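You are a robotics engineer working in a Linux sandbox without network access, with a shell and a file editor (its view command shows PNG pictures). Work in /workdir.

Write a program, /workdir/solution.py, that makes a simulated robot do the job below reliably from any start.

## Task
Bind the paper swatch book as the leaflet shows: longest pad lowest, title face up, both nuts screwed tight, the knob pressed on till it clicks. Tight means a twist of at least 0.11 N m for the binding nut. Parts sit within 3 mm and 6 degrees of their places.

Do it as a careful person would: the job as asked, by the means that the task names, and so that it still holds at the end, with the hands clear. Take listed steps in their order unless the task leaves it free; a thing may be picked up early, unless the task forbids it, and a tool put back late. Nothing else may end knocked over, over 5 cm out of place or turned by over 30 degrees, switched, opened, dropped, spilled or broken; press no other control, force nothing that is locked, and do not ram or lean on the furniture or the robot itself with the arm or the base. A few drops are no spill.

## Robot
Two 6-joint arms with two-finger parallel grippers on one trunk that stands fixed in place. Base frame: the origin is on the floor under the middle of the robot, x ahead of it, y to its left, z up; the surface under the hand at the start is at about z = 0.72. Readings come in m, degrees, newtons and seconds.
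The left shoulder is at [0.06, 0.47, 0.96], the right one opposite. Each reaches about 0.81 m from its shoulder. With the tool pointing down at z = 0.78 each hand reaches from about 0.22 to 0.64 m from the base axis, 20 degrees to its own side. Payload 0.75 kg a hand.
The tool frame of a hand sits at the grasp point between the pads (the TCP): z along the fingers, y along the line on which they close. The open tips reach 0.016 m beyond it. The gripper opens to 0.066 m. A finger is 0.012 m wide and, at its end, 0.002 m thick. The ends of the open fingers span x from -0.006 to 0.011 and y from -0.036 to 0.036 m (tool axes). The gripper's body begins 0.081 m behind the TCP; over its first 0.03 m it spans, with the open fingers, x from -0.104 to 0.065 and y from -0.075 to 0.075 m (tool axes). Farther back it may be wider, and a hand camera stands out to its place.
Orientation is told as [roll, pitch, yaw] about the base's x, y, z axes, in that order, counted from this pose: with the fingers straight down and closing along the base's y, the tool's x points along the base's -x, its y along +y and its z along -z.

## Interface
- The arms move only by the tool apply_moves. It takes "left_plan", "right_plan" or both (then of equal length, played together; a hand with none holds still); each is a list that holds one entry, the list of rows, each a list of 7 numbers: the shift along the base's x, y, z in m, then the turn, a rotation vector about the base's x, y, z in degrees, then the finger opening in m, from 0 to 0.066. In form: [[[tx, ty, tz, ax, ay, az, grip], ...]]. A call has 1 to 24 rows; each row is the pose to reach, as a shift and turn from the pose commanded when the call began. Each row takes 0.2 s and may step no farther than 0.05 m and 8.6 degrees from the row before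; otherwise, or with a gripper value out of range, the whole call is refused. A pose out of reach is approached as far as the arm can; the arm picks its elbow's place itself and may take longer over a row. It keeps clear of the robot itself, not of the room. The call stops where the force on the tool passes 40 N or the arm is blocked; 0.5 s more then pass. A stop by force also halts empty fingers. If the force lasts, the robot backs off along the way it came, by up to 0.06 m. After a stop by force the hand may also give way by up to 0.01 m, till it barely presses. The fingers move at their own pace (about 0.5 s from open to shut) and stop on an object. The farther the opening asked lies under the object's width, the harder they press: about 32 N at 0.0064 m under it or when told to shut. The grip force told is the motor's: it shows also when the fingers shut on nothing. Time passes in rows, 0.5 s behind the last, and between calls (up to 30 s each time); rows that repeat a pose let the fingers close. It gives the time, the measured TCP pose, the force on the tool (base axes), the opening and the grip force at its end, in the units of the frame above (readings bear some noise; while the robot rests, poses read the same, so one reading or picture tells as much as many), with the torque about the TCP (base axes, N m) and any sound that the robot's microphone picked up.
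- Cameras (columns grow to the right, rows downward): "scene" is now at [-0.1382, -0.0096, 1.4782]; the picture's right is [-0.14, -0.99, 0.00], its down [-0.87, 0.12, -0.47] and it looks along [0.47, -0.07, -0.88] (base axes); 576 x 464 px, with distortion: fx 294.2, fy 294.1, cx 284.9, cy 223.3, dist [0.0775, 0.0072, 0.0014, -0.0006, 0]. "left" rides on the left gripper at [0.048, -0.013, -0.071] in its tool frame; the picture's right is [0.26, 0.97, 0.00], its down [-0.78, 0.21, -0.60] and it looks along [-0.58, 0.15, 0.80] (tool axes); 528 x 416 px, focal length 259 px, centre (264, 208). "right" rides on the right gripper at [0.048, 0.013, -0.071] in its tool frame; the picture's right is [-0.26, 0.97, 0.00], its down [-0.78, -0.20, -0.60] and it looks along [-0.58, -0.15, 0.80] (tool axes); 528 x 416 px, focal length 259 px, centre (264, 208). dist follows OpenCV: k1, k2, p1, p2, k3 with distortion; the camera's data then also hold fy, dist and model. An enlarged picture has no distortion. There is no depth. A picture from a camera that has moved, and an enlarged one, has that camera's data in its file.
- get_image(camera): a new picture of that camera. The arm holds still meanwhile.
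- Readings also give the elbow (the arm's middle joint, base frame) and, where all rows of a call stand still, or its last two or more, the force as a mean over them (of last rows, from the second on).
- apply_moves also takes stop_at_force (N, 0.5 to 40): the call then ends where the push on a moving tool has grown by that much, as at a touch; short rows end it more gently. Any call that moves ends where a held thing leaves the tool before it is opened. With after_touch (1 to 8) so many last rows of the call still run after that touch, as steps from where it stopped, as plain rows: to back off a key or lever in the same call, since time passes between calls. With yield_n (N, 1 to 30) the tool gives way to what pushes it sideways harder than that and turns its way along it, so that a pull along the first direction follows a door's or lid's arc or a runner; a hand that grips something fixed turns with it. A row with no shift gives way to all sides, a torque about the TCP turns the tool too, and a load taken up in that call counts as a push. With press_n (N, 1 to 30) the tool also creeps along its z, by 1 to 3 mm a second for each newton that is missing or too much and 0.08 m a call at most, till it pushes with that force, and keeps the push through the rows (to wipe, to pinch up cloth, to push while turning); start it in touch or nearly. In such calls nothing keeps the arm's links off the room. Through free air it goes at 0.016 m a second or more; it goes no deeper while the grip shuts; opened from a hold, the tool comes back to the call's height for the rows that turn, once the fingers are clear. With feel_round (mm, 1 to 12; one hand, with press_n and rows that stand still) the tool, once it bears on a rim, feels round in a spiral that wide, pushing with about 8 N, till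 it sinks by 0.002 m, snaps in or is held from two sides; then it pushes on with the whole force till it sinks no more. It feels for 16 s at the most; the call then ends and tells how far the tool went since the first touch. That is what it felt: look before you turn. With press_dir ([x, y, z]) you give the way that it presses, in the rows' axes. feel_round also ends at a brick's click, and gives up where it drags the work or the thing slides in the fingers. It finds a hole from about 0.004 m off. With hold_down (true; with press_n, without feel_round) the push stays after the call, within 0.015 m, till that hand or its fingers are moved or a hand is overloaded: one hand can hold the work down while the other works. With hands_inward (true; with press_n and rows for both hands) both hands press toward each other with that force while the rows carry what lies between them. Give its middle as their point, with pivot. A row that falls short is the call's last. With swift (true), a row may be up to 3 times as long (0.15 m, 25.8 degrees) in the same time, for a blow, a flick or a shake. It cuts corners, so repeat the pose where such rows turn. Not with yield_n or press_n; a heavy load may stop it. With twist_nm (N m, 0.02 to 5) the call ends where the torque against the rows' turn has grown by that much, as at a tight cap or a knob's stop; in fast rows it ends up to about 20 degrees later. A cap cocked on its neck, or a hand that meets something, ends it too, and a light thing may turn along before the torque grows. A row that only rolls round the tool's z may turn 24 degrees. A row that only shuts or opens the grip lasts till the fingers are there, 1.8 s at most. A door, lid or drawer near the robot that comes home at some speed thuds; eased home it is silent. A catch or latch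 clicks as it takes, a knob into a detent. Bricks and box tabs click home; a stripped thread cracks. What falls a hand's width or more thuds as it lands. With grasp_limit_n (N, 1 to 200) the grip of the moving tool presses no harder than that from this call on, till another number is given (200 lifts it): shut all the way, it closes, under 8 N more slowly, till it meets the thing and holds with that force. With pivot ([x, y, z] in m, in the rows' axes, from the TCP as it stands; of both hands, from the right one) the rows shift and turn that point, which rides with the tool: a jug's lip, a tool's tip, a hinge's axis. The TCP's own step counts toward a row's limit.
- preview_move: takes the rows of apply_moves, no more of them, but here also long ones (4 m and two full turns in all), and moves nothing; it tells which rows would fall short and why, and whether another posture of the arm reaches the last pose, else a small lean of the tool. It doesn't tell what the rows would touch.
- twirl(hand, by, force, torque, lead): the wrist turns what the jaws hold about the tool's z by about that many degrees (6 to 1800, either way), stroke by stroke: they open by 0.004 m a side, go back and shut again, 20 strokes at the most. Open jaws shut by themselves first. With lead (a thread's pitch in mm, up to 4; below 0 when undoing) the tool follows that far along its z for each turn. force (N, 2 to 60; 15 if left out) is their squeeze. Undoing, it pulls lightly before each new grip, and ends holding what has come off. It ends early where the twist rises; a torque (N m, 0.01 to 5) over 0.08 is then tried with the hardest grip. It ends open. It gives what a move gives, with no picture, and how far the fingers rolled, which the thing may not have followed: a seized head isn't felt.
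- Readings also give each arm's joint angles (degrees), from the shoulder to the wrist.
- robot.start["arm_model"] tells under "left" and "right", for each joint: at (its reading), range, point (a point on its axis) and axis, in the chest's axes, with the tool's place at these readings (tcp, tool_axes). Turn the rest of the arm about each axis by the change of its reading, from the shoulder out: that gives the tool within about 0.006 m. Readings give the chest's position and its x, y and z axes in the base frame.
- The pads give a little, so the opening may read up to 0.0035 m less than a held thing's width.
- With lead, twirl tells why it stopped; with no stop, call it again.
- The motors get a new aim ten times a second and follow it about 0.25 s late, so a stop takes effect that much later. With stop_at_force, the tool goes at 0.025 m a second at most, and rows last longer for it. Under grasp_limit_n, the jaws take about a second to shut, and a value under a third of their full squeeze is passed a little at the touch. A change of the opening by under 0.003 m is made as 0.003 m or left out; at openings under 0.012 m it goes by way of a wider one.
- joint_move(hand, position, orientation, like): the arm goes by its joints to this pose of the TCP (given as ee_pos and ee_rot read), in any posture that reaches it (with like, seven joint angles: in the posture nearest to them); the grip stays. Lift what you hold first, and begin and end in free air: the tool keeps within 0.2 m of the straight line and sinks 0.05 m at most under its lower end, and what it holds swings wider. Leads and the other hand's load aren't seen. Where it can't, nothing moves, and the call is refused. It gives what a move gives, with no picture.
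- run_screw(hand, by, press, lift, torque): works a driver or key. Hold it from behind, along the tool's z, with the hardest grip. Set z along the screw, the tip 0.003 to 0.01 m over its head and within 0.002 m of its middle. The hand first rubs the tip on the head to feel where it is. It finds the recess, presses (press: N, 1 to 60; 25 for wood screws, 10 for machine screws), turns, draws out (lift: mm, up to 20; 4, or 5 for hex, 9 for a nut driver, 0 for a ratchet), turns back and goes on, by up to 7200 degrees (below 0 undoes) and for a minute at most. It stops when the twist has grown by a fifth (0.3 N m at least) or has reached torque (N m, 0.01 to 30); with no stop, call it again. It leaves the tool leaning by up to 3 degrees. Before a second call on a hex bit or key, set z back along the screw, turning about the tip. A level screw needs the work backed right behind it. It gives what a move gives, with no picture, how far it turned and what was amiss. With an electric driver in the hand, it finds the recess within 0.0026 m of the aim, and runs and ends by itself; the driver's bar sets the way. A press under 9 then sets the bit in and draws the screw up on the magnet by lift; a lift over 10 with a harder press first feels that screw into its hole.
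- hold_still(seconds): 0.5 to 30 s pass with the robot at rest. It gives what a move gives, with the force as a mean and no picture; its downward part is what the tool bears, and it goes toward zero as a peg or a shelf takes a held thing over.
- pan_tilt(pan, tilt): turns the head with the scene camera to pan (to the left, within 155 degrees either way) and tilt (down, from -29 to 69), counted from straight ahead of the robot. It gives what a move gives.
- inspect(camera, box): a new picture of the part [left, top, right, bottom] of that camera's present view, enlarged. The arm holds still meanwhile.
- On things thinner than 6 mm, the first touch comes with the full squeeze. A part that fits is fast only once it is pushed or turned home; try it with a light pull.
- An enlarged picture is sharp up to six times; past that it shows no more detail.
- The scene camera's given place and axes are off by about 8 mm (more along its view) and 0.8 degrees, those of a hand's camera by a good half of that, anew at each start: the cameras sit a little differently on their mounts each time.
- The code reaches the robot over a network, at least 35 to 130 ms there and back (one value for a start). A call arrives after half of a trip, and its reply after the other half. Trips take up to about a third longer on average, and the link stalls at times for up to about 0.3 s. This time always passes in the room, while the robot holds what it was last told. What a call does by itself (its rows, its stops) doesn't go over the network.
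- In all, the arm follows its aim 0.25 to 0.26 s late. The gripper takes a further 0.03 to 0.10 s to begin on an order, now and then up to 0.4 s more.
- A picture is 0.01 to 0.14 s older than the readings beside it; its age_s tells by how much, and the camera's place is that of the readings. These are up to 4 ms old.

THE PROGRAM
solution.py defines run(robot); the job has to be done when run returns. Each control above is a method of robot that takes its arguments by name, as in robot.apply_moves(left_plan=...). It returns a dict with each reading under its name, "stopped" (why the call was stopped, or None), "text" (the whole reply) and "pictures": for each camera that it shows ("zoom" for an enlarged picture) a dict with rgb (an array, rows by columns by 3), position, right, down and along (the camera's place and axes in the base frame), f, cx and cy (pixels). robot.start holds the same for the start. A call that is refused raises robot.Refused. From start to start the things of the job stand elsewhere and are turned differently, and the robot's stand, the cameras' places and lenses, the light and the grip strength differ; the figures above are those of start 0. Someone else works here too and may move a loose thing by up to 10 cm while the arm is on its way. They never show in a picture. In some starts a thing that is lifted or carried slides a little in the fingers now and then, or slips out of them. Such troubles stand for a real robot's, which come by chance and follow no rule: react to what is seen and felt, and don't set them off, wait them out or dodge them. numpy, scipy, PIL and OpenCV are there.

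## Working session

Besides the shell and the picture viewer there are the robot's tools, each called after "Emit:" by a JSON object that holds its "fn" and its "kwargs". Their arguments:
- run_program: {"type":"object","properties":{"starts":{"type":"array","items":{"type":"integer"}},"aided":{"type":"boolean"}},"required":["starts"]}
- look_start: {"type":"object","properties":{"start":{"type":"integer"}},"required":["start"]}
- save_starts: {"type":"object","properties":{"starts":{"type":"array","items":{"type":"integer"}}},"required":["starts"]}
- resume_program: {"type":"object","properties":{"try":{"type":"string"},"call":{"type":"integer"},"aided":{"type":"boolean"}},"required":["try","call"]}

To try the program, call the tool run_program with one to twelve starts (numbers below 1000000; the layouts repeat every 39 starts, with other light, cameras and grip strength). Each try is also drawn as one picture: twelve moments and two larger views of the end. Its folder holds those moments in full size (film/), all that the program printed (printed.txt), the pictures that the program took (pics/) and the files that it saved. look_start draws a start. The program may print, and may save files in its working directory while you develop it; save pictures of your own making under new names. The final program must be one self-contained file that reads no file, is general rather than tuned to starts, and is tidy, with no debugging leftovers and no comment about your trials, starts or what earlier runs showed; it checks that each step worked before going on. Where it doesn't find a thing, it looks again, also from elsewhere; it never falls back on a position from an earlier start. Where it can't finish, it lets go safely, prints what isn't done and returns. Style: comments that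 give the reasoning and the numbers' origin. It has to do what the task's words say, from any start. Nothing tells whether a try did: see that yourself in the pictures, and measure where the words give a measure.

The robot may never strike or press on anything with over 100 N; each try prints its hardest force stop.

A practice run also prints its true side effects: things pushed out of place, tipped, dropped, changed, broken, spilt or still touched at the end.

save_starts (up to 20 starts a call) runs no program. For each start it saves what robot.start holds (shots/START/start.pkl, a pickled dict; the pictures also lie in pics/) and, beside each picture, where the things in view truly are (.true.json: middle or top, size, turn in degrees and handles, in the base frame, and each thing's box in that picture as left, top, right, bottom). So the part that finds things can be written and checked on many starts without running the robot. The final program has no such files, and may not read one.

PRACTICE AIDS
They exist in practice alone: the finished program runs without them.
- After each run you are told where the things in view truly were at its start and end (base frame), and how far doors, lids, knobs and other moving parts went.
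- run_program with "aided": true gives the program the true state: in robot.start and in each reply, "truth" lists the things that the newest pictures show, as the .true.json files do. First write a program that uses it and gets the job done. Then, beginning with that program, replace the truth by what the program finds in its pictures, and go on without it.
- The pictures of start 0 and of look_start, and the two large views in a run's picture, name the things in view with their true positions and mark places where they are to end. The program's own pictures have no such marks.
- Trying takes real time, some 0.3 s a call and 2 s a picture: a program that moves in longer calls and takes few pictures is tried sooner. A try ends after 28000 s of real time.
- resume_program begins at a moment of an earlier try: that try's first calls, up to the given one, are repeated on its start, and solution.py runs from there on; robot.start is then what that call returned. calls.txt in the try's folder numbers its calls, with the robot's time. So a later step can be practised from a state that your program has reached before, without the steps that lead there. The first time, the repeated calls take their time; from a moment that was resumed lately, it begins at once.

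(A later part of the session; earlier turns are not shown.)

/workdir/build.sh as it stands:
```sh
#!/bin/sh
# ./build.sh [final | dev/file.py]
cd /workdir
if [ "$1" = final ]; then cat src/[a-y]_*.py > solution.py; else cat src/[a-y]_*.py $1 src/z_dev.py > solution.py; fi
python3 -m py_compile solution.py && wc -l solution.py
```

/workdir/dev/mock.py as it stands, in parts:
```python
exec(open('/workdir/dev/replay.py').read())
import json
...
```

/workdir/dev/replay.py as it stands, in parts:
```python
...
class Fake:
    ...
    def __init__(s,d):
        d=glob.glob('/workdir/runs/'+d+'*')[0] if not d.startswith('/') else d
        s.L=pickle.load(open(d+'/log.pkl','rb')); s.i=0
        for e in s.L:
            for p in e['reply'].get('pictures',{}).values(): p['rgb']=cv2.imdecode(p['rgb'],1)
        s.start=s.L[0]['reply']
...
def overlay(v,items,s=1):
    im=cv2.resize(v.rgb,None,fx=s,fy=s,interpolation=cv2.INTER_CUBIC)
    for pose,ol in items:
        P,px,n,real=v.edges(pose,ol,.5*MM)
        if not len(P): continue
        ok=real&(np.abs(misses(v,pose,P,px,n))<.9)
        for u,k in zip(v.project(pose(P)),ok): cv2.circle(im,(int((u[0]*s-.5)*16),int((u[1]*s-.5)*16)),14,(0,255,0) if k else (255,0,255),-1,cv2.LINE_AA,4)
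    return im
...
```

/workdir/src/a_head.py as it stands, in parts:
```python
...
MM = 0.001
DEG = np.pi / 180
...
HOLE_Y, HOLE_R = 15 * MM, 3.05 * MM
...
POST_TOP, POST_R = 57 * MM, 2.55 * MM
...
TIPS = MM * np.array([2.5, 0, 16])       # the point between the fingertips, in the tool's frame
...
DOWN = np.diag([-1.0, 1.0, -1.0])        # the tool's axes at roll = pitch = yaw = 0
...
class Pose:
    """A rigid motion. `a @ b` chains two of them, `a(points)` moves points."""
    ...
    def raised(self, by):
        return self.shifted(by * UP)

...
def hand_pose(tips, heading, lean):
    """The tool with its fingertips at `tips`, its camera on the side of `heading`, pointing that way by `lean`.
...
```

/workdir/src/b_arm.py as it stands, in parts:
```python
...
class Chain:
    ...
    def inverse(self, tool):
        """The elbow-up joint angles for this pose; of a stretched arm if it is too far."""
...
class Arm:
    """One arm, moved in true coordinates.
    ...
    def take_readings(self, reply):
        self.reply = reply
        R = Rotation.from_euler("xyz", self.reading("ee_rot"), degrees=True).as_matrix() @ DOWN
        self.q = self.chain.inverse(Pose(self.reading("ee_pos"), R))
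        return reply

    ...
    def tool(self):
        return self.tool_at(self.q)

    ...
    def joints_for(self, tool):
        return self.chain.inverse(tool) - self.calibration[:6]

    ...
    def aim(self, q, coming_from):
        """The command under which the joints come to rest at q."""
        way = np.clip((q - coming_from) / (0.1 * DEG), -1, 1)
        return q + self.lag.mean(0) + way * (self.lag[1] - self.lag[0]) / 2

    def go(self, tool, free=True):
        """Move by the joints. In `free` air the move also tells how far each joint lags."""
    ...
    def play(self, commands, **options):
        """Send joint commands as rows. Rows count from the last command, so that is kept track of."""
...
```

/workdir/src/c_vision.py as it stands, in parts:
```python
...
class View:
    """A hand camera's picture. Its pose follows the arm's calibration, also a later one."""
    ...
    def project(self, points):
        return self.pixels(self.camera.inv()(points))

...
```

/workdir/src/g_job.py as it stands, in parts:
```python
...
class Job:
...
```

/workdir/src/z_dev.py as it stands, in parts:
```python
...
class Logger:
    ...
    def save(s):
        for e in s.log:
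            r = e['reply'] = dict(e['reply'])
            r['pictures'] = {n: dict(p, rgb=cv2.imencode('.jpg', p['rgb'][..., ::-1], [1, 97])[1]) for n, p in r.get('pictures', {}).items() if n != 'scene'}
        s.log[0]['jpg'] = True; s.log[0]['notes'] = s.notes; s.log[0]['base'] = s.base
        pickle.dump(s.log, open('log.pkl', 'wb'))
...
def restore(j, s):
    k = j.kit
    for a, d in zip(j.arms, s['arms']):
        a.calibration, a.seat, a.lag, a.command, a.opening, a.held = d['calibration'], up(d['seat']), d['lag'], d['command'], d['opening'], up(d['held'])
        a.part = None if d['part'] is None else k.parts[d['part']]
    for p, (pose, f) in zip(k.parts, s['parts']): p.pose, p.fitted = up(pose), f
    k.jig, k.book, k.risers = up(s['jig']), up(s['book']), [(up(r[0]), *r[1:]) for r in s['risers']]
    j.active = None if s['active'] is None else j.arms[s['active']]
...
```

Emit:
{"fn": "run_program", "kwargs": {"starts": [11], "aided": true}}

```text
start 11: the program ran to its end; ended at 358 s after 303 calls; force stops 1, the hardest at 40 N; side effects: none; picture: runs/020_start11/film.png
truly, at the start (base frame, m): swatch pad middle [0.341, 0.047, 0.741], turned -90.0 degrees; swatch pad middle [0.337, -0.309, 0.741], turned -90.0 degrees; swatch pad middle [0.333, -0.485, 0.741], turned -90.0 degrees; swatch pad middle [0.329, 0.135, 0.741], turned -90.0 degrees; swatch pad middle [0.325, -0.041, 0.741], turned -90.0 degrees; swatch pad middle [0.321, -0.397, 0.741], turned -90.0 degrees; swatch pad middle [0.503, 0.135, 0.741], turned -90.0 degrees; swatch pad middle [0.507, -0.041, 0.741], turned -90.0 degrees; swatch pad middle [0.511, -0.397, 0.741], turned -90.0 degrees; front cover middle [0.516, -0.309, 0.74], turned -90.0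 degrees; spine strip middle [0.52, 0.047, 0.74], turned -90.0 degrees; binding nut middle [0.483, 0.026, 0.735], turned 30.0 degrees; binding nut middle [0.584, -0.072, 0.726], turned -131.0 degrees; pull knob middle [0.483, -0.525, 0.737], turned 120.0 degrees; posted back cover middle [0.39, -0.175, 0.758], turned -90.0 degrees; swatch kit board middle [0.41, -0.175, 0.729], turned -90.0 degrees
truly, at the end (base frame, m): swatch pad middle [0.406, -0.174, 0.737], turned -90.0 degrees; swatch pad middle [0.41, -0.174, 0.741], turned -90.0 degrees; swatch pad middle [0.393, -0.172, 0.745], turned -90.0 degrees; swatch pad middle [0.418, -0.174, 0.749], turned -90.0 degrees; swatch pad middle [0.421, -0.174, 0.753], turned -90.0 degrees; swatch pad middle [0.425, -0.175, 0.757], turned -90.0 degrees; swatch pad middle [0.362, -0.035, 0.74], turned -90.0 degrees; spine strip middle [0.52, 0.047, 0.74], turned -90.0 degrees; binding nut middle [0.483, 0.026, 0.735], turned 30.0 degrees; posted back cover middle [0.39, -0.174, 0.758], turned -90.0 degrees; swatch kit board middle [0.41, -0.175, 0.729], turned -90.0 degrees; swatch book leaflet middle [0.747, 0.093, 0.853], turned -101.0 degrees; embossing roller carrier plate middle [0.66, 0.615, 0.865], slid to 0.0 (shut 0.0, open 0.25)
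truly, parts that move: embossing roller carrier plate slides from 0 (shut) to 250 (open) mm: 0 at the start, 0 to 0 on the way, 0 at the end
1] 0.62 1.00
239 hover 110 mm F[-0.2 -0.5 -0.5] T[0.05, -0.04, -0.07] miss[0.7 0.8 0.2]
240 entered 110 mm F[ 0.  -0.3  3.8] T[-0.07, 0.1, 0.04] miss[1.6 1.1 1.9] 1.9mm
241 down 110 mm F[-8.5 -8.2 25.8] T[-0.47, 0.13, 0.02] miss[ 7.6  1.4 22.4] 20.7mm
244 seated 110 mm [466.4 -176.1 753.7|0.2 -0.5 -0.4] 0.91 [1.4 1.5 -0.4|0.2 -0.5 0.7]
244 plan 102 mm r(362,-398,741 y-0|x-5 h0 l0 lo-2.5 o66 c0.0) r(465,-178,762 y-1|x-5 h0 l0 lo-2.5 o66 c0.0)
247 confirm 102 mm [361.1 -398.2 741.2|0.0 -0.0 -0.3] 0.99 1.00
259 confirm 102 mm [360.8 -398.1 741.2|0.0 -0.0 -0.2] 0.78 1.00
261 grip 102 mm 51.2mm [-1.9 0.6 -0.4|0.2 0.1 0.6]
264 held 102 mm [441.4 -177.2 791.7|0.7 -0.4 -0.4] 0.76 [-0.1 0.2 -0.4|0.5 -0.2 0.4]
264 book 102 mm [465.8 -176.6 734.0|0.0 -0.0 -0.2] 0.49 1.00
273 hover 102 mm F[ 1.8  2.6 -1.1] T[-0.09, 0.04, 0.09] miss[ 0.6  0.4 -1.7]
274 entered 102 mm F[-1.6 -1.8  1.8] T[-0.08, 0.03, -0.07] miss[-0.4  0.  -1.8] -1.8mm
275 down 102 mm F[0.3 0.8 2.2] T[-0.07, 0.07, -0.01] miss[ 0.  -0.3  1.5] -0.6mm
278 seated 102 mm [466.0 -176.8 757.4|-0.5 1.1 -0.0] 0.86 [0.2 -0.2 -4.6|-0.5 1.1 0.1]
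278 plan 94 mm  l(542,132,741 y0|x-34 h0 l20 lo-2.5 o66 c0.0) l(399,-37,741 y-0|x-34 h0 l20 lo-2.5 o66 c0.2)
282 confirm 94 mm  [541.7 132.0 741.2|-0.0 -0.0 -0.4] 1.00 1.00
290 confirm 94 mm  [541.9 132.0 741.2|-0.0 -0.0 -0.4] 0.92 1.00
292 grip 94 mm  50.8mm [1.4 -1.0 0.3|-0.1 -0.1 -0.3]
294 held 94 mm  [396.4 -38.1 762.7|0.2 -1.1 -0.7] 0.89 [-0.3 -0.3 0.8|0.2 -1.3 -0.1]
299 plan 94 mm  r(399,-37,741 y-0|x-4 h0 l15 lo-2.5 o66 c0.0) r(466,-177,769 y-0|x-4 h0 l15 lo-2.5 o66 c0.0)
303 confirm 94 mm  [399.3 -35.9 739.6|0.0 0.0 1.0] 0.54 1.00
the 94 mm pad is not where it was seen; trying again
Traceback (most recent call last):
  File "solution.py", line 1290, in run
    try: body()
         ~~~~^^
  File "solution.py", line 1289, in <lambda>
    LOG = Logger(robot); body = lambda: _run(LOG)
                                        ~~~~^^^^^
  File "solution.py", line 1217, in run
    Job(robot).run()
    ~~~~~~~~~~~~~~^^
  File "solution.py", line 1213, in run
    self.mount(part)
    ~~~~~~~~~~^^^^^^
  File "solution.py", line 1199, in mount
    self.take(part, take)
    ~~~~~~~~~^^^^^^^^^^^^
  File "solution.py", line 1104, in take
    self.confirm(arm, part, 5 * MM)
    ~~~~~~~~~~~~^^^^^^^^^^^^^^^^^^^
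  File "solution.py", line 1066, in confirm
    raise Trouble("the %s is not where it was seen" % part.name)
<run_path>.Trouble: the 94 mm pad is not where it was seen

cpu 29
```

```bash
cd /workdir && head -c 9000 runs/020_start11/printed.txt; ls runs/020_start11/pics | grep png | tr '\n' ' '
```

```text
19 STOPPED stopped (left hand): the force on the tool passed its limit at 40 N (the readings are from after the stop); the commanded pose is now the measured one
44 plan 142 mm r(403,45,741 y-0|x-4 h0 l25 lo-2.5 o66 c0.6) r(467,-177,743 y-0|x-4 h0 l25 lo-2.5 o66 c0.0)
48 confirm 142 mm [403.6 45.9 741.7|0.0 -0.0 -0.2] 0.88 1.00
55 confirm 142 mm [403.0 45.2 740.5|0.0 -0.0 -0.3] 0.90 0.84
57 grip 142 mm 51.2mm [-0.6 -2.2 1.0|-0.1 -0.0 -0.3]
60 held 142 mm [444.4 -174.8 794.5|0.3 -0.8 0.5] 0.75 [-0.3 0.3 0.2|-0.2 -0.5 1.0]
60 book 142 mm [467.0 -176.8 728.4|0.0 -0.0 -0.8] 0.73 1.00
69 hover 142 mm F[-3.5 -1.3  2. ] T[-0.03, -0.02, -0.08] miss[-0.6  0.7  0.2]
70 entered 142 mm F[ 0.6 -0.2  4.3] T[-0.11, 0.07, 0.0] miss[0.1 1.  0.6] 0.6mm
71 down 142 mm F[-7.3 -4.6  6.8] T[-0.06, 0.05, 0.06] miss[ 0.  -0.   4.4] 0.3mm
74 seated 142 mm [466.9 -176.8 737.4|0.0 -0.5 -0.8] 0.85 [-0.1 0.1 1.0|0.1 -0.5 0.0]
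74 plan 134 mm r(394,-310,741 y-0|x-4 h0 l10 lo-2.5 o66 c0.0) r(467,-177,744 y-1|x-4 h0 l10 lo-2.5 o66 c0.0)
77 confirm 134 mm [393.2 -310.9 741.4|0.0 -0.0 -0.4] 0.87 1.00
87 confirm 134 mm [393.1 -310.5 740.9|0.0 -0.0 -0.2] 0.81 1.00
89 grip 134 mm 51.2mm [-1.0 -0.6 -1.1|-0.2 -0.0 0.3]
92 held 134 mm [439.9 -178.6 787.3|0.0 0.4 -0.5] 0.84 [-0.6 0.2 -0.3|0.4 -0.0 0.3]
92 book 134 mm [465.9 -176.1 729.8|0.0 -0.0 -1.0] 0.52 1.00
99 hover 134 mm F[-1.6 -1.6  0.6] T[-0.07, 0.0, -0.08] miss[-0.3 -0.5 -0.5]
100 entered 134 mm F[-4.2 -3.5 11.4] T[0.0, 0.08, 0.07] miss[1.9 1.3 6.9] 6.9mm
104 held 134 mm [441.5 -177.5 786.2|-0.4 -0.1 -1.0] 0.83 [0.0 0.0 0.3|0.1 -0.3 0.0]
104 book 134 mm [465.4 -177.0 730.9|0.0 -0.0 -0.4] 0.58 1.00
109 hover 134 mm F[-2.3 -2.  -0.3] T[0.03, -0.04, 0.06] miss[-0.5  0.2 -0.9]
110 entered 134 mm F[1.2 0.1 1.7] T[-0.06, 0.07, 0.03] miss[ 0.5 -0.4  0. ] 0.0mm
111 down 134 mm F[-1.1 -2.2  2.1] T[-0.07, 0.07, 0.03] miss[0.9 0.2 2. ] 0.0mm
114 seated 134 mm [466.7 -176.7 741.8|-0.8 0.5 -0.4] 0.88 [1.2 0.3 -1.1|-0.8 0.5 -0.0]
114 plan 126 mm r(386,-486,741 y-0|x-6 h180 l15 lo-2.5 o66 c0.0) r(465,-177,750 y-0|x-6 h180 l15 lo-2.5 o66 c0.0)
118 confirm 126 mm [386.9 -486.2 741.8|0.0 -0.0 -0.3] 1.00 0.68
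126 confirm 126 mm [386.9 -486.5 741.3|0.0 -0.0 -0.3] 0.94 0.64
128 grip 126 mm 51.2mm [0.3 -0.6 0.5|-0.1 -0.1 0.5]
131 held 126 mm [441.5 -179.2 794.0|0.8 -0.9 0.4] 0.85 [-0.4 -0.1 0.7|0.7 -0.8 0.8]
131 book 126 mm [466.8 -177.3 728.1|0.0 -0.0 -0.1] 0.58 1.00
140 hover 126 mm F[ 1.3  1.7 10.1] T[0.03, 0.1, 0.06] miss[0.2 2.1 3.1]
141 entered 126 mm F[ 0.9  1.1 17.7] T[-0.15, 0.22, 0.0] miss[ 0.5  2.  10.1] 10.1mm
145 held 126 mm [440.7 -178.8 781.5|-0.1 -0.4 -0.3] 0.81 [0.0 0.1 0.2|0.5 -1.2 0.2]
145 book 126 mm [467.8 -176.9 727.2|0.0 -0.0 0.2] 0.55 1.00
154 hover 126 mm F[-0.9  0.7 -1. ] T[-0.04, 0.07, 0.03] miss[-2.8  0.8 -3.2]
155 entered 126 mm F[-11.9  -6.5   7.6] T[0.07, -0.07, -0.13] miss[-2.1  1.7  2.3] 2.3mm
156 down 126 mm F[-15.6  -9.5  34. ] T[-0.48, 0.71, -0.06] miss[-2.8  2.9 34. ] 29.6mm
159 seated 126 mm [467.4 -175.1 745.7|0.0 2.6 -1.3] 0.52 [-0.4 1.9 2.4|0.0 2.6 -1.5]
159 plan 118 mm l(380,133,741 y-0|x-46 h0 l15 lo-2.5 o66 c0.0) l(421,43,741 y-0|x-46 h0 l15 lo-2.5 o66 c0.0)
164 confirm 118 mm [379.9 132.8 741.4|-0.0 -0.0 -0.4] 0.99 0.98
168 confirm 118 mm [380.5 133.3 740.5|-0.0 -0.0 -0.6] 0.88 0.85
170 grip 118 mm 50.8mm [1.3 0.2 0.0|-0.1 -0.1 -0.2]
172 held 118 mm [419.0 45.1 762.3|-0.0 -1.0 -0.1] 0.89 [-1.0 -0.2 0.8|0.0 -1.1 0.0]
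177 plan 118 mm r(421,43,741 y-0|x-4 h0 l30 lo-2.5 o66 c0.6) r(468,-177,751 y0|x-4 h0 l30 lo-2.5 o66 c0.0)
182 confirm 118 mm [421.5 43.3 740.0|0.0 -0.0 -0.2] 0.95 1.00
195 confirm 118 mm [421.3 43.5 740.2|0.0 -0.0 -0.3] 0.86 0.89
197 grip 118 mm 51.2mm [0.4 0.1 2.7|0.1 -0.2 -0.5]
200 held 118 mm [445.6 -174.1 793.0|-0.3 -0.9 -0.1] 0.80 [-0.7 0.3 0.2|-0.7 -0.4 -0.3]
200 book 118 mm [465.6 -177.0 730.8|0.0 -0.0 -1.0] 0.68 1.00
209 hover 118 mm F[-3.3 -2.6  1. ] T[0.09, -0.06, 0.0] miss[-0.4  0.9  0.2]
210 entered 118 mm F[-0.9 -0.8  2.5] T[-0.09, 0.04, -0.01] miss[0.7 0.6 2. ] 2.0mm
211 down 118 mm F[-3.6 -3.6  4.4] T[-0.08, 0.05, -0.02] miss[-0.4 -1.1  6.5] 0.7mm
214 seated 118 mm [465.7 -177.9 749.3|-0.0 -0.8 -1.5] 0.82 [0.2 -0.9 -1.5|-0.0 -0.8 -0.4]
214 plan 110 mm r(371,-43,741 y-0|x-4 h0 l15 lo-2.5 o66 c0.0) r(466,-177,758 y-1|x-4 h0 l15 lo-2.5 o66 c0.0)
217 confirm 110 mm [370.3 -41.9 740.7|0.0 -0.0 -0.3] 1.00 1.00
225 confirm 110 mm [370.7 -42.6 740.3|0.0 -0.0 -0.2] 0.92 1.00
227 grip 110 mm 51.2mm [-1.2 -1.2 -1.3|-0.1 0.2 -0.4]
230 held 110 mm [442.7 -174.1 795.7|0.5 -0.6 -0.2] 0.80 [-0.3 0.2 0.1|0.2 -0.1 0.8]
230 book 110 mm [465.0 -177.5 730.1|0.0 -0.0 -1.1] 0.62 1.00
239 hover 110 mm F[-0.2 -0.5 -0.5] T[0.05, -0.04, -0.07] miss[0.7 0.8 0.2]
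240 entered 110 mm F[ 0.  -0.3  3.8] T[-0.07, 0.1, 0.04] miss[1.6 1.1 1.9] 1.9mm
241 down 110 mm F[-8.5 -8.2 25.8] T[-0.47, 0.13, 0.02] miss[ 7.6  1.4 22.4] 20.7mm
244 seated 110 mm [466.4 -176.1 753.7|0.2 -0.5 -0.4] 0.91 [1.4 1.5 -0.4|0.2 -0.5 0.7]
244 plan 102 mm r(362,-398,741 y-0|x-5 h0 l0 lo-2.5 o66 c0.0) r(465,-178,762 y-1|x-5 h0 l0 lo-2.5 o66 c0.0)
247 confirm 102 mm [361.1 -398.2 741.2|0.0 -0.0 -0.3] 0.99 1.00
259 confirm 102 mm [360.8 -398.1 741.2|0.0 -0.0 -0.2] 0.78 1.00
261 grip 102 mm 51.2mm [-1.9 0.6 -0.4|0.2 0.1 0.6]
264 held 102 mm [441.4 -177.2 791.7|0.7 -0.4 -0.4] 0.76 [-0.1 0.2 -0.4|0.5 -0.2 0.4]
264 book 102 mm [465.8 -176.6 734.0|0.0 -0.0 -0.2] 0.49 1.00
273 hover 102 mm F[ 1.8  2.6 -1.1] T[-0.09, 0.04, 0.09] miss[ 0.6  0.4 -1.7]
274 entered 102 mm F[-1.6 -1.8  1.8] T[-0.08, 0.03, -0.07] miss[-0.4  0.  -1.8] -1.8mm
275 down 102 mm F[0.3 0.8 2.2] T[-0.07, 0.07, -0.01] miss[ 0.  -0.3  1.5] -0.6mm
278 seated 102 mm [466.0 -176.8 757.4|-0.5 1.1 -0.0] 0.86 [0.2 -0.2 -4.6|-0.5 1.1 0.1]
278 plan 94 mm  l(542,132,741 y0|x-34 h0 l20 lo-2.5 o66 c0.0) l(399,-37,741 y-0|x-34 h0 l20 lo-2.5 o66 c0.2)
282 confirm 94 mm  [541.7 132.0 741.2|-0.0 -0.0 -0.4] 1.00 1.00
290 confirm 94 mm  [541.9 132.0 741.2|-0.0 -0.0 -0.4] 0.92 1.00
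292 grip 94 mm  50.8mm [1.4 -1.0 0.3|-0.1 -0.1 -0.3]
294 held 94 mm  [396.4 -38.1 762.7|0.2 -1.1 -0.7] 0.89 [-0.3 -0.3 0.8|0.2 -1.3 -0.1]
299 plan 94 mm  r(399,-37,741 y-0|x-4 h0 l15 lo-2.5 o66 c0.0) r(466,-177,769 y-0|x-4 h0 l15 lo-2.5 o66 c0.0)
303 confirm 94 mm  [399.3 -35.9 739.6|0.0 0.0 1.0] 0.54 1.00
the 94 mm pad is not where it was seen; trying again
Traceback (most recent call last):
  File "solution.py", line 1290, in run
    try: body()
         ~~~~^^
  File "solution.py", line 1289, in <lambda>
    LOG = Logger(robot); body = lambda: _run(LOG)
                                        ~~~~^^^^^
  File "solution.py", line 1217, in run
    Job(robot).run()
    ~~~~~~~~~~~~~~^^
  File "solution.py", line 1213, in run
    self.mount(part)
    ~~~~~~~~~~^^^^^^
  File "solution.py", line 1199, in mount
    self.take(part, take)
    ~~~~~~~~~^^^^^^^^^^^^
  File "solution.py", line 1104, in take
    self.confirm(arm, part, 5 * MM)
    ~~~~~~~~~~~~^^^^^^^^^^^^^^^^^^^
  File "solution.py", line 1066, in confirm
    raise Trouble("the %s is not where it was seen" % part.name)
<run_path>.Trouble: the 94 mm pad is not where it was seen

cpu 29
000_left.png 000_right.png 000_scene.png 005_left.png 007_left.png 010_left.png 012_left.png 014_left.png 017_left.png 019_left.png 021_left.png 023_left.png 026_left.png 029_right.png 032_right.png 034_right.png 036_right.png 038_right.png 041_right.png 043_right.png 045_right.png 047_right.png 050_right.png 057_right.png 065_right.png 070_zoom.png 071_right.png 087_right.png 091_right.png 102_right.png 107_zoom.png 108_right.png 121_zoom.png 122_right.png 133_right.png 138_right.png 147_right.png 151_zoom.png 152_right.png 167_zoom.png 168_right.png 183_right.png 189_left.png 194_left.png 198_left.png 210_right.png 223_right.png 228_zoom.png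 229_right.png 244_right.png 247_right.png 256_right.png 260_zoom.png 261_right.png 276_right.png 279_right.png 292_right.png 296_zoom.png 297_right.png 312_right.png 317_left.png 325_left.png 330_left.png 339_right.png 
```

```bash
cd /workdir && python3 - <<'E'
s=open('dev/replay.py').read()
s=s.replace("p['rgb']=cv2.imdecode(p['rgb'],1)","p['rgb']=np.ascontiguousarray(cv2.imdecode(p['rgb'],1)[...,::-1 if s.L[0].get('jpg') else 1])")
s+='''
_z=open('/workdir/src/z_dev.py').read()
exec(_z[_z.index('def fmt'):_z.index('def note')]); exec(_z[_z.index('def pk'):_z.index('_init = ')])
def note(*a): print(*map(fmt,[x for x in a if not isinstance(x,Arm)]))
def at(F,n,which=-1,sn=None):
    """job state at the last note with call number <= n (or sn), readings of call n"""
    j=Job(F); N=F.L[0]['notes']; b=F.L[0]['base']; m=max(k for k,_,_ in N if k<=(sn or n)); restore(j,[s for k,_,s in N if k==m][which])
    r=[e['reply'] for e in F.L[:n-b+1] if 'left_ee_pos' in e['reply']][-1]
    for a in j.arms: a.take_readings(r)
    return j
def view_at(F,j,n):
    e=F.L[n-F.L[0]['base']]; return View(j.arms[e['k']['camera']=='right'],list(e['reply']['pictures'].values())[0])
'''
open('dev/replay.py','w').write(s)
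E
cat > dev/t8.py <<'E'
exec(open('/workdir/dev/replay.py').read())
F=Fake('020'); ims=[]
for n in (59,91,130,199,229,263):
    j=at(F,n,sn=n+1); v=view_at(F,j,n); a=v.arm
    ims.append(overlay(v,[(j.kit.book,posts_outline),(a.tool@a.held,a.part.outline)],1.25))
save(ims,3)
j=at(F,60); a=j.arms[1]
for n in list(range(132,142))+list(range(146,156))+list(range(231,241)):
    e=F.L[n]; a.take_readings(e['reply']); k=e['k']
    if e['fn']=='joint_move':
        c=a.chain.inverse(Pose(k['position'],Rotation.from_euler('xyz',k['orientation'],degrees=True).as_matrix()@DOWN)); print(n,'jm',a.q/DEG,'cmd-q',(c-a.q)/DEG,a.tool(TIPS)/MM,e['reply']['time_s'])
    else: print(n,'am',a.q/DEG,a.tool(TIPS)/MM,e['reply']['time_s'])
E
python3 dev/t8.py
```

```text
132 am [33.02 50.3  62.02  7.99 81.7  33.76] [ 458.75 -176.48  787.69] 157.0
133 jm [33.   50.7  61.26  8.   81.93 33.79] cmd-q [-0.46 -0.26 -0.48 -0.03 -0.57 -0.01] [ 460.67 -175.37  787.48] 157.8
134 jm [32.95 50.81 61.08  8.13 82.03 33.73] cmd-q [-0.41 -0.3   0.39 -0.18 -0.68 -0.07] [ 460.95 -175.14  787.4 ] 158.6
135 jm [32.94 50.8  61.1   8.15 82.01 33.81] cmd-q [-0.4  -0.57  0.37 -0.35 -0.65  0.07] [ 460.95 -175.13  787.4 ] 159.4
136 jm [32.94 50.8  61.1   8.15 82.01 33.81] cmd-q [-0.4  -0.53  0.37 -0.35 -0.65 -0.24] [ 460.95 -175.13  787.4 ] 160.2
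137 jm [32.94 50.8  61.1   8.15 82.01 33.81] cmd-q [-0.4  -0.53  0.37 -0.35 -0.65 -0.24] [ 460.95 -175.13  787.4 ] 161.0
138 jm [32.91 50.77 61.15  8.23 81.93 33.76] cmd-q [-0.36 -0.5   0.31 -0.43 -0.58 -0.19] [ 461.05 -175.1   787.4 ] 161.8
139 jm [32.93 50.7  61.27  8.18 81.8  33.79] cmd-q [-0.36 -0.33  0.2  -0.38 -0.44 -0.04] [ 461.08 -175.11  787.38] 162.6
140 jm [32.93 50.73 61.21  8.18 81.83 33.79] cmd-q [-0.39 -0.23  0.26 -0.38 -0.47 -0.13] [ 461.18 -175.01  787.39] 163.4
141 am [32.88 50.64 61.45  8.23 81.52 33.53] [ 461.41 -175.17  786.97] 164.8
146 am [33.01 52.   60.42  7.99 83.53 33.77] [ 456.24 -178.03  781.08] 168.6
147 jm [32.99 52.57 59.57  8.2  83.92 33.84] cmd-q [-0.54 -0.56 -0.86  0.01 -0.37  0.08] [ 457.29 -176.7   780.01] 169.4
148 jm [32.99 52.61 59.42  8.19 83.9  33.77] cmd-q [-0.54 -1.32 -0.83 -0.28 -0.27 -0.13] [ 457.91 -176.29  780.2 ] 170.3
149 jm [33.   52.57 59.47  8.14 83.8  33.79] cmd-q [-0.55 -1.29 -0.88 -0.22 -0.17  0.13] [ 458.14 -176.29  780.19] 171.1
150 jm [32.99 52.62 59.36  8.14 83.86 33.79] cmd-q [-0.55 -1.33 -0.77 -0.14 -0.25  0.06] [ 458.34 -176.2   780.29] 171.9
151 jm [32.99 52.63 59.32  8.14 83.89 33.79] cmd-q [-0.54 -1.34 -0.73 -0.14 -0.27  0.03] [ 458.44 -176.2   780.39] 172.7
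152 jm [32.97 52.7  59.21  8.13 83.93 33.78] cmd-q [-0.52 -1.42 -0.62 -0.13 -0.3   0.05] [ 458.74 -176.2   780.19] 173.5
153 jm [32.98 52.67 59.25  8.08 83.84 33.8 ] cmd-q [-0.53 -1.39 -0.56 -0.07 -0.21  0.07] [ 458.96 -176.2   780.18] 174.3
154 jm [32.95 52.67 59.24  8.15 83.79 33.76] cmd-q [-0.5  -1.39 -0.64 -0.06 -0.16  0.04] [ 459.17 -176.07  780.18] 175.1
155 am [32.92 52.86 59.25  8.34 83.35 33.69] [ 459.81 -175.19  778.16] 176.1
231 am [  41.05   32.98   94.63  -14.95   42.59 -125.21] [ 459.82 -177.21  790.47] 270.7
232 jm [  40.91   33.36   94.33  -14.93   42.65 -125.26] cmd-q [-0.31 -0.44 -0.79 -0.36 -0.18  0.54] [ 461.1  -177.75  788.65] 271.6
233 jm [  40.9    33.46   94.19  -14.92   42.68 -125.28] cmd-q [-0.19 -0.48 -0.7  -0.37 -0.19  0.56] [ 461.5  -177.45  788.46] 272.3
234 jm [  40.92   33.48   94.14  -15.     42.79 -125.21] cmd-q [-0.2  -0.73 -0.6  -0.29 -0.28  0.49] [ 461.49 -177.58  788.45] 273.1
235 jm [  40.93   33.51   94.11  -15.46   42.55 -124.57] cmd-q [-0.26 -0.82 -0.53  0.2  -0.03 -0.15] [ 463.   -177.51  788.81] 273.9
236 jm [  40.92   33.53   94.03  -15.3    42.45 -124.61] cmd-q [-0.26 -0.91 -0.43  0.32  0.   -0.85] [ 463.31 -176.76  788.91] 274.8
237 jm [  40.93   33.5    94.12  -15.31   42.4  -124.97] cmd-q [-0.24 -0.95 -0.45  0.33  0.04 -0.49] [ 463.01 -176.84  788.81] 275.6
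238 jm [  40.93   33.5    94.12  -15.31   42.4  -124.97] cmd-q [-0.27 -0.86 -0.52  0.33  0.04 -0.49] [ 463.01 -176.84  788.81] 276.4
239 jm [  40.93   33.5    94.12  -15.31   42.4  -124.97] cmd-q [-0.27 -0.86 -0.52  0.33  0.04 -0.49] [ 463.01 -176.84  788.81] 277.2
240 am [  40.91   34.27   94.07  -15.63   41.63 -124.34] [ 463.96 -176.54  783.01] 278.4
```

View /workdir/v.png

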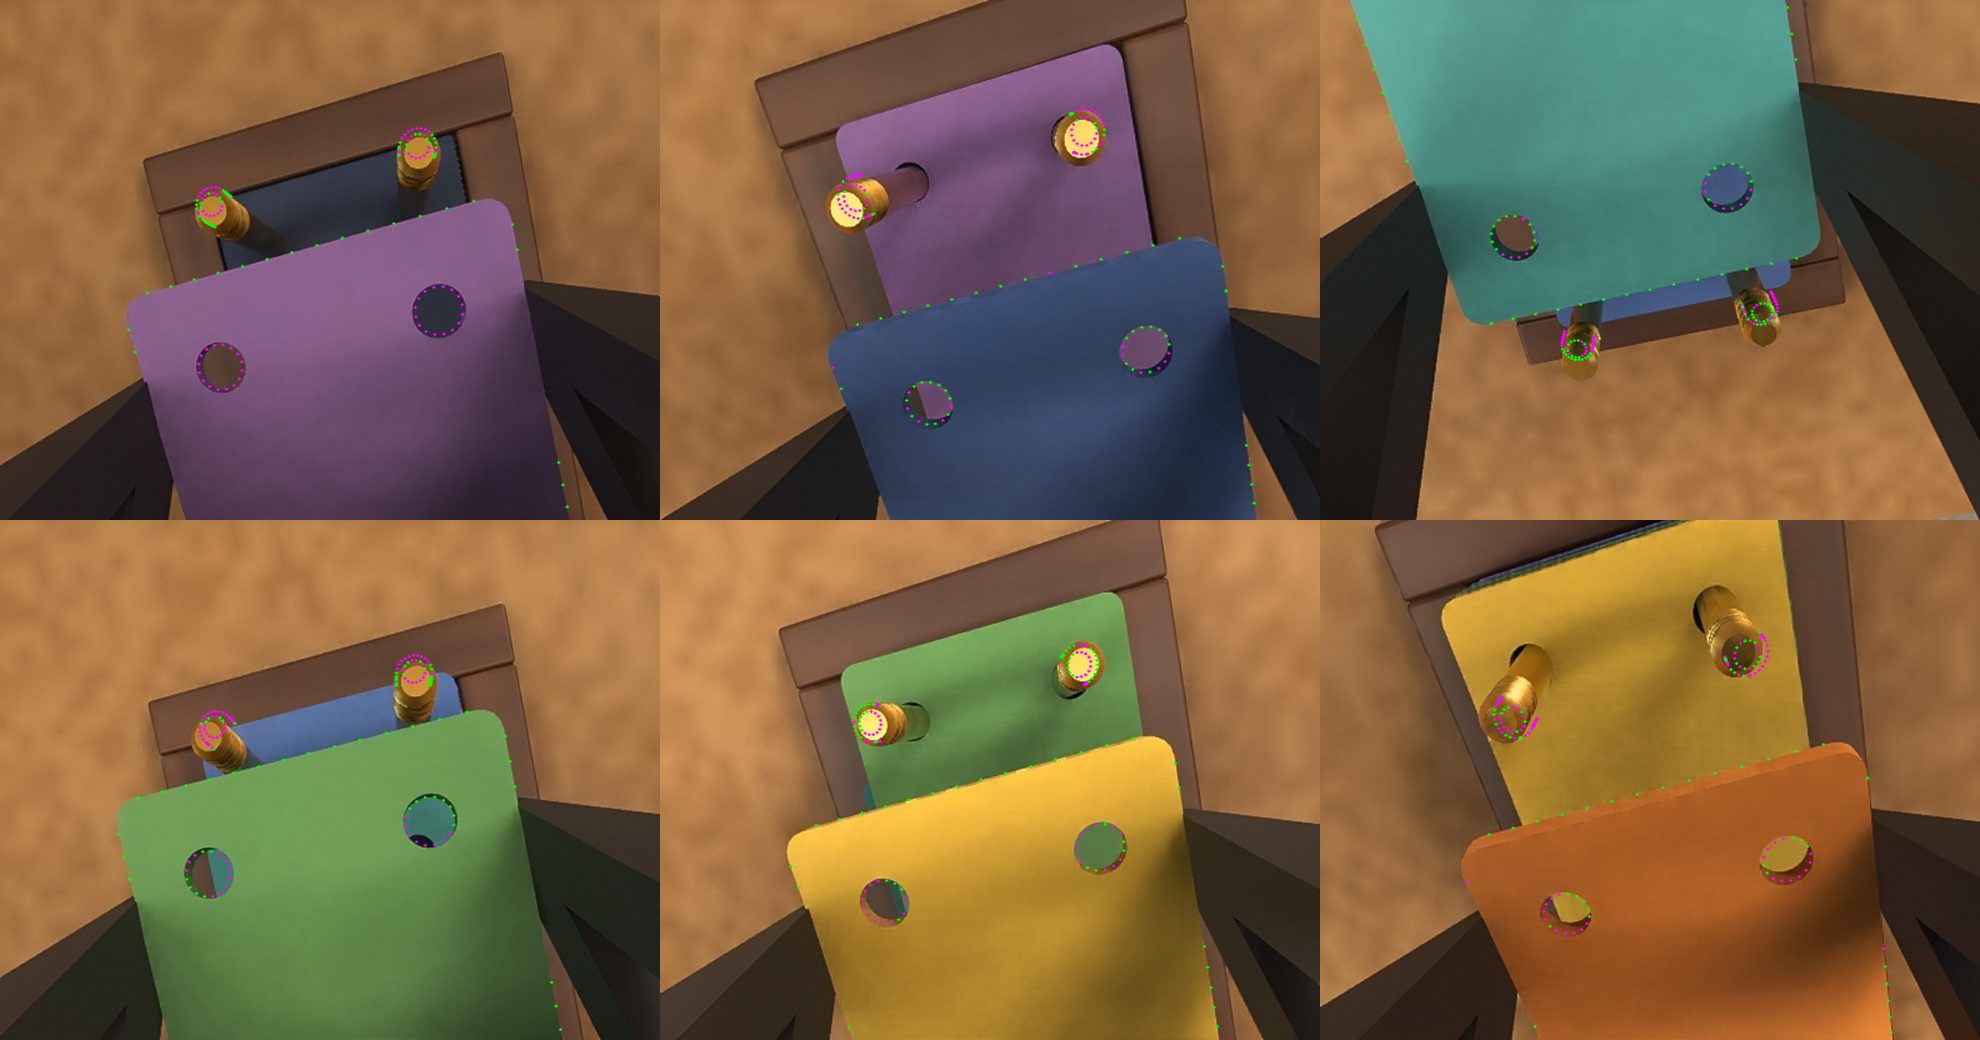

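```bash
cd /workdir && cat > dev/e11.py <<'E'
def run(robot):
    l,r=[Arm(robot,h) for h in('left','right')]
    l.go(hand_pose((.33,.3,.95),.5,.2))
    for tips,h,ln in(((.46,-.15,.83),0,15),((.51,-.07,.83),0,25),((.46,-.15,.83),0,0)):
        t=hand_pose(tips,h,ln*DEG); r.go(t.raised(.02)); q=r.joints_for(t); d=r.joints_for(t.raised(-.006))-q
        print('descent',(d/DEG).round(2).tolist())
        for amp,rows in((.5,3),(.25,2)):
            sg=np.sign(d); off=d+sg*amp*DEG; cmd=r.aim(q,q-off); out=[]
            for i in range(5):
                back=r.aim(q-off,q)
                r.play([back]*2+[r.aim(q-off*(1-(k+1)/rows),q-off*2)+cmd-r.aim(q,q-off) for k in range(rows)])
                out.append((r.tool(TIPS)-t(TIPS))/MM); e=q-r.q
                if i<3: cmd=cmd+e
            robot.hold_still(seconds=2); r.play([r.command]); out.append((r.tool(TIPS)-t(TIPS))/MM)
            c0=r.command
            for dz in(.003,.007,.02,.04):
                r.play([c0+r.joints_for(t.raised(-dz))-q]); out.append((r.tool(TIPS)-t.raised(-dz)(TIPS))/MM)
            print(amp,*[np.round(o,1) for o in out],'lag',((cmd-q)/DEG).round(2).tolist())
            r.go(t.raised(.02))
E
./build.sh dev/e11.py; cat > dev/t9.py <<'E'
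exec(open('/workdir/dev/replay.py').read())
F=Fake('020'); ims=[]
for n in (59,91,130,199,229,263):
    j=at(F,n,sn=n+1); v=view_at(F,j,n); a=v.arm
    for y in(-1,1):
        u=np.int32(v.project(j.kit.book((0,y*HOLE_Y,POST_TOP-.002)))); ims.append(cv2.resize(v.rgb[u[1]-40:u[1]+40,u[0]-40:u[0]+40],None,fx=4,fy=4,interpolation=cv2.INTER_CUBIC))
save(ims,6)
E
python3 dev/t9.py
```

```text
1311 solution.py
```

Emit:
{"fn": "run_program", "kwargs": {"starts": [11,20], "aided": true}}

```text
start 11: the program ran to its end; ended at 99 s after 76 calls; force stops 0; side effects: none; picture: runs/021_start11/film.png
truly, at the start (base frame, m): swatch pad middle [0.341, 0.047, 0.741], turned -90.0 degrees; swatch pad middle [0.337, -0.309, 0.741], turned -90.0 degrees; swatch pad middle [0.333, -0.485, 0.741], turned -90.0 degrees; swatch pad middle [0.329, 0.135, 0.741], turned -90.0 degrees; swatch pad middle [0.325, -0.041, 0.741], turned -90.0 degrees; swatch pad middle [0.321, -0.397, 0.741], turned -90.0 degrees; swatch pad middle [0.503, 0.135, 0.741], turned -90.0 degrees; swatch pad middle [0.507, -0.041, 0.741], turned -90.0 degrees; swatch pad middle [0.511, -0.397, 0.741], turned -90.0 degrees; front cover middle [0.516, -0.309, 0.74], turned -90.0 degrees; spine strip middle [0.52, 0.047, 0.74], turned -90.0 degrees; binding nut middle [0.483, 0.026, 0.735], turned 30.0 degrees; binding nut middle [0.584, -0.072, 0.726], turned -131.0 degrees; pull knob middle [0.483, -0.525, 0.737], turned 120.0 degrees; posted back cover middle [0.39, -0.175, 0.758], turned -90.0 degrees; swatch kit board middle [0.41, -0.175, 0.729], turned -90.0 degrees
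truly, at the end (base frame, m): swatch pad middle [0.341, 0.047, 0.741], turned -90.0 degrees; swatch pad middle [0.337, -0.309, 0.741], turned -90.0 degrees; swatch pad middle [0.333, -0.485, 0.741], turned -90.0 degrees; swatch pad middle [0.329, 0.135, 0.741], turned -90.0 degrees; swatch pad middle [0.325, -0.041, 0.741], turned -90.0 degrees; swatch pad middle [0.321, -0.397, 0.741], turned -90.0 degrees; swatch pad middle [0.503, 0.135, 0.741], turned -90.0 degrees; swatch pad middle [0.507, -0.041, 0.741], turned -90.0 degrees; swatch pad middle [0.511, -0.397, 0.741], turned -90.0 degrees; front cover middle [0.516, -0.309, 0.74], turned -90.0 degrees; spine strip middle [0.52, 0.047, 0.74], turned -90.0 degrees; binding nut middle [0.483, 0.026, 0.735], turned 30.0 degrees; binding nut middle [0.584, -0.072, 0.726], turned -131.0 degrees; pull knob middle [0.483, -0.525, 0.737], turned 120.0 degrees; posted back cover middle [0.39, -0.175, 0.758], turned -90.0 degrees; swatch kit board middle [0.41, -0.175, 0.729], turned -90.0 degrees
descent [0.0, 0.57, 0.29, -0.17, -0.84, 0.26]
0.5 [ 1.5 -0.1 -1.3] [-1.2 -1.9  0.9] [ 0.5  0.6 -0.4] [0.1 0.9 0.7] [-0.3  0.8  0.3] [-0.8  0.5 -0.4] [-0.2  0.6  0.8] [-0.5  0.7  0.9] [-0.7  0.6 -0.2] [-0.2  1.1  0.3] lag [0.19, -0.49, 0.01, -0.22, -0.27, 0.44]
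0.25 [-0.4  0.5 -1. ] [-0.9  0.6  0.4] [-0.4  0.8  0. ] [-0.1  0.3  0.5] [-0.3  0.2  1.6] [-0.6 -0.6  0.7] [-0.4 -0.4  1. ] [-0.3 -0.4  0.9] [-0.3 -0.3  1.4] [-0.5 -0.9  2.1] lag [-0.25, -0.3, -0.33, -0.19, 0.18, 0.16]
descent [0.0, 0.49, 0.28, -0.22, -0.72, 0.37]
0.5 [-1.8  0.7 -1.9] [-0.4  0.  -0.2] [-1.6 -0.4 -2.2] [0.5 1.4 2.8] [1.6 2.  3.1] [1.4 1.4 2.2] [1.8 1.5 1.9] [1.7 1.4 2.5] [0.9 1.2 1.6] [1.2 1.8 2.9] lag [-0.27, -0.64, -0.39, -0.33, -0.3, 0.3]
0.25 [-0.8 -0.2 -0.9] [ 0.4  0.6 -0.9] [ 0.1 -1.   0.5] [ 1.2 -0.6 -0.2] [-0.4 -0.6 -0.4] [-0.9 -1.  -1.4] [-0.3 -0.7  0.2] [ 0.1 -0.6  0.4] [-0.2 -0.9  0.2] [ 0.6 -0.6 -0.3] lag [0.11, -0.38, -0.36, -0.47, 0.1, 0.44]
descent [0.0, 0.48, 0.35, -0.0, -0.83, 0.0]
0.5 [ 1.7 -1.2 -0.3] [-0.1 -1.9 -1.9] [1.  1.3 0.5] [ 0.8 -0.3  0.6] [-0.2 -0.5  1.2] [-0.8 -0.6  0.5] [-0.8 -0.5  1.1] [-0.5 -0.4  0.9] [-1.3 -1.   0.6] [-0.8 -0.6  2. ] lag [0.36, -0.66, -0.02, -0.22, 0.11, -0.16]
0.25 [ 0.4  1.3 -0.8] [-0.1  0.   0.5] [-0.2 -1.1  0.4] [ 0.   0.6 -0.1] [-0.3  0.9  0. ] [-0.7  0.3 -0.6] [-0.7  0.5  0.6] [-0.3  0.8 -0.4] [-0.9  0.3 -0.1] [-1.6 -0.7  0.2] lag [-0.08, -0.51, 0.07, 0.03, -0.33, 0.31]
cpu 0

start 20: the program ran to its end; ended at 102 s after 76 calls; force stops 0; side effects: none; picture: runs/021_start20/film.png
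truly, at the start (base frame, m): swatch pad middle [0.391, 0.197, 0.741], turned -90.0 degrees; swatch pad middle [0.387, -0.159, 0.741], turned -90.0 degrees; swatch pad middle [0.383, -0.335, 0.741], turned -90.0 degrees; swatch pad middle [0.379, 0.285, 0.741], turned -90.0 degrees; swatch pad middle [0.375, 0.109, 0.741], turned -90.0 degrees; swatch pad middle [0.371, -0.247, 0.741], turned -90.0 degrees; swatch pad middle [0.553, 0.285, 0.741], turned -90.0 degrees; swatch pad middle [0.557, 0.109, 0.741], turned -90.0 degrees; swatch pad middle [0.561, -0.247, 0.741], turned -90.0 degrees; front cover middle [0.566, -0.159, 0.74], turned -90.0 degrees; spine strip middle [0.57, 0.197, 0.74], turned -90.0 degrees; binding nut middle [0.45, -0.079, 0.735], turned 150.0 degrees; binding nut middle [0.553, 0.039, 0.735], turned -134.0 degrees; pull knob middle [0.521, -0.076, 0.737], turned -100.0 degrees; posted back cover middle [0.44, -0.025, 0.758], turned -90.0 degrees; swatch kit board middle [0.46, -0.025, 0.729], turned -90.0 degrees
truly, at the end (base frame, m): swatch pad middle [0.391, 0.197, 0.741], turned -90.0 degrees; swatch pad middle [0.387, -0.159, 0.741], turned -90.0 degrees; swatch pad middle [0.383, -0.335, 0.741], turned -90.0 degrees; swatch pad middle [0.379, 0.285, 0.741], turned -90.0 degrees; swatch pad middle [0.375, 0.109, 0.741], turned -90.0 degrees; swatch pad middle [0.371, -0.247, 0.741], turned -90.0 degrees; swatch pad middle [0.553, 0.285, 0.741], turned -90.0 degrees; swatch pad middle [0.557, 0.109, 0.741], turned -90.0 degrees; swatch pad middle [0.561, -0.247, 0.741], turned -90.0 degrees; front cover middle [0.566, -0.159, 0.74], turned -90.0 degrees; spine strip middle [0.57, 0.197, 0.74], turned -90.0 degrees; binding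 nut middle [0.45, -0.079, 0.735], turned 150.0 degrees; binding nut middle [0.553, 0.039, 0.735], turned -134.0 degrees; pull knob middle [0.521, -0.076, 0.737], turned -100.0 degrees; posted back cover middle [0.44, -0.025, 0.758], turned -90.0 degrees; swatch kit board middle [0.46, -0.025, 0.729], turned -90.0 degrees
descent [0.0, 0.57, 0.29, -0.17, -0.84, 0.26]
0.5 [-0.2 -0.  -0.9] [-0.3 -0.2 -0.5] [-0.7  0.7  0.1] [-0.5 -0.8 -0.3] [-0.4 -1.2 -0.9] [-0.5 -1.4 -1.4] [-0.6 -1.3 -1. ] [ 0.5 -0.4 -0.4] [ 1.1 -0.   0.8] [ 0.4 -1.1  1.7] lag [-0.03, -0.29, -0.43, -0.46, 0.25, 0.74]
0.25 [ 0.6  1.5 -1.2] [ 0.  -1.4 -0.9] [0.1 0.5 0.8] [-0.3  0.6  0.8] [-1.5 -0.9  2.4] [-2.1 -1.4  1.4] [-1.7 -1.3  0.9] [-1.1 -0.8  1. ] [-0.5 -0.3  0.8] [0.4 0.1 1.3] lag [-0.04, -0.54, -0.05, -0.03, 0.17, -0.2]
descent [0.0, 0.49, 0.28, -0.22, -0.72, 0.37]
0.5 [-1.4  0.5 -2.1] [-0.4  0.4  0.2] [-0.4  0.4 -2.1] [-1.  -1.8 -0.4] [-0.6 -0.2  3. ] [-0.7 -0.8  1.9] [-0.3 -0.3  3. ] [-0.9 -1.5  0.5] [ 0.7 -0.6  3.7] [ 0.8 -0.8  4.5] lag [-0.18, -0.56, -0.45, -0.29, 0.29, 0.16]
0.25 [-0.1  0.8 -3. ] [ 0.9 -1.9 -0.4] [0.7 1.  1.4] [-3.2 -2.3 -1.6] [-1.6 -1.8  1.6] [-1.7 -1.9  0.5] [-2.  -1.9 -1.4] [-2.1 -2.2 -2.3] [-1.3 -1.2  0.1] [-0.9 -1.2  0.7] lag [0.1, -0.79, 0.3, -0.17, -0.17, 0.06]
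descent [0.0, 0.48, 0.35, -0.0, -0.83, -0.0]
0.5 [ 0.4 -1.3 -0.6] [ 0.2  0.1 -0.2] [-0.3 -1.6 -1.9] [1.  2.3 0.6] [0.1 0.8 1.2] [-0.5  0.8  0.1] [-0.4  0.8 -0.3] [0.3 1.2 2.5] [1.2 2.1 3.4] [1.2 1.9 5.2] lag [0.2, -0.49, -0.43, -0.02, -0.0, -0.36]
0.25 [ 0.2  0.7 -1.1] [-1.5 -0.3  1.1] [-0.6 -0.2 -0.7] [ 1.   1.7 -1. ] [ 2.2  0.6 -1.3] [ 1.9  0.1 -2.4] [ 2.2  0.5 -1. ] [ 1.5  0.1 -0.6] [ 1.7  0.  -0.8] [ 2.2  0.2 -1. ] lag [-0.15, -0.38, -0.23, -0.17, -0.34, -0.05]
cpu 0
```

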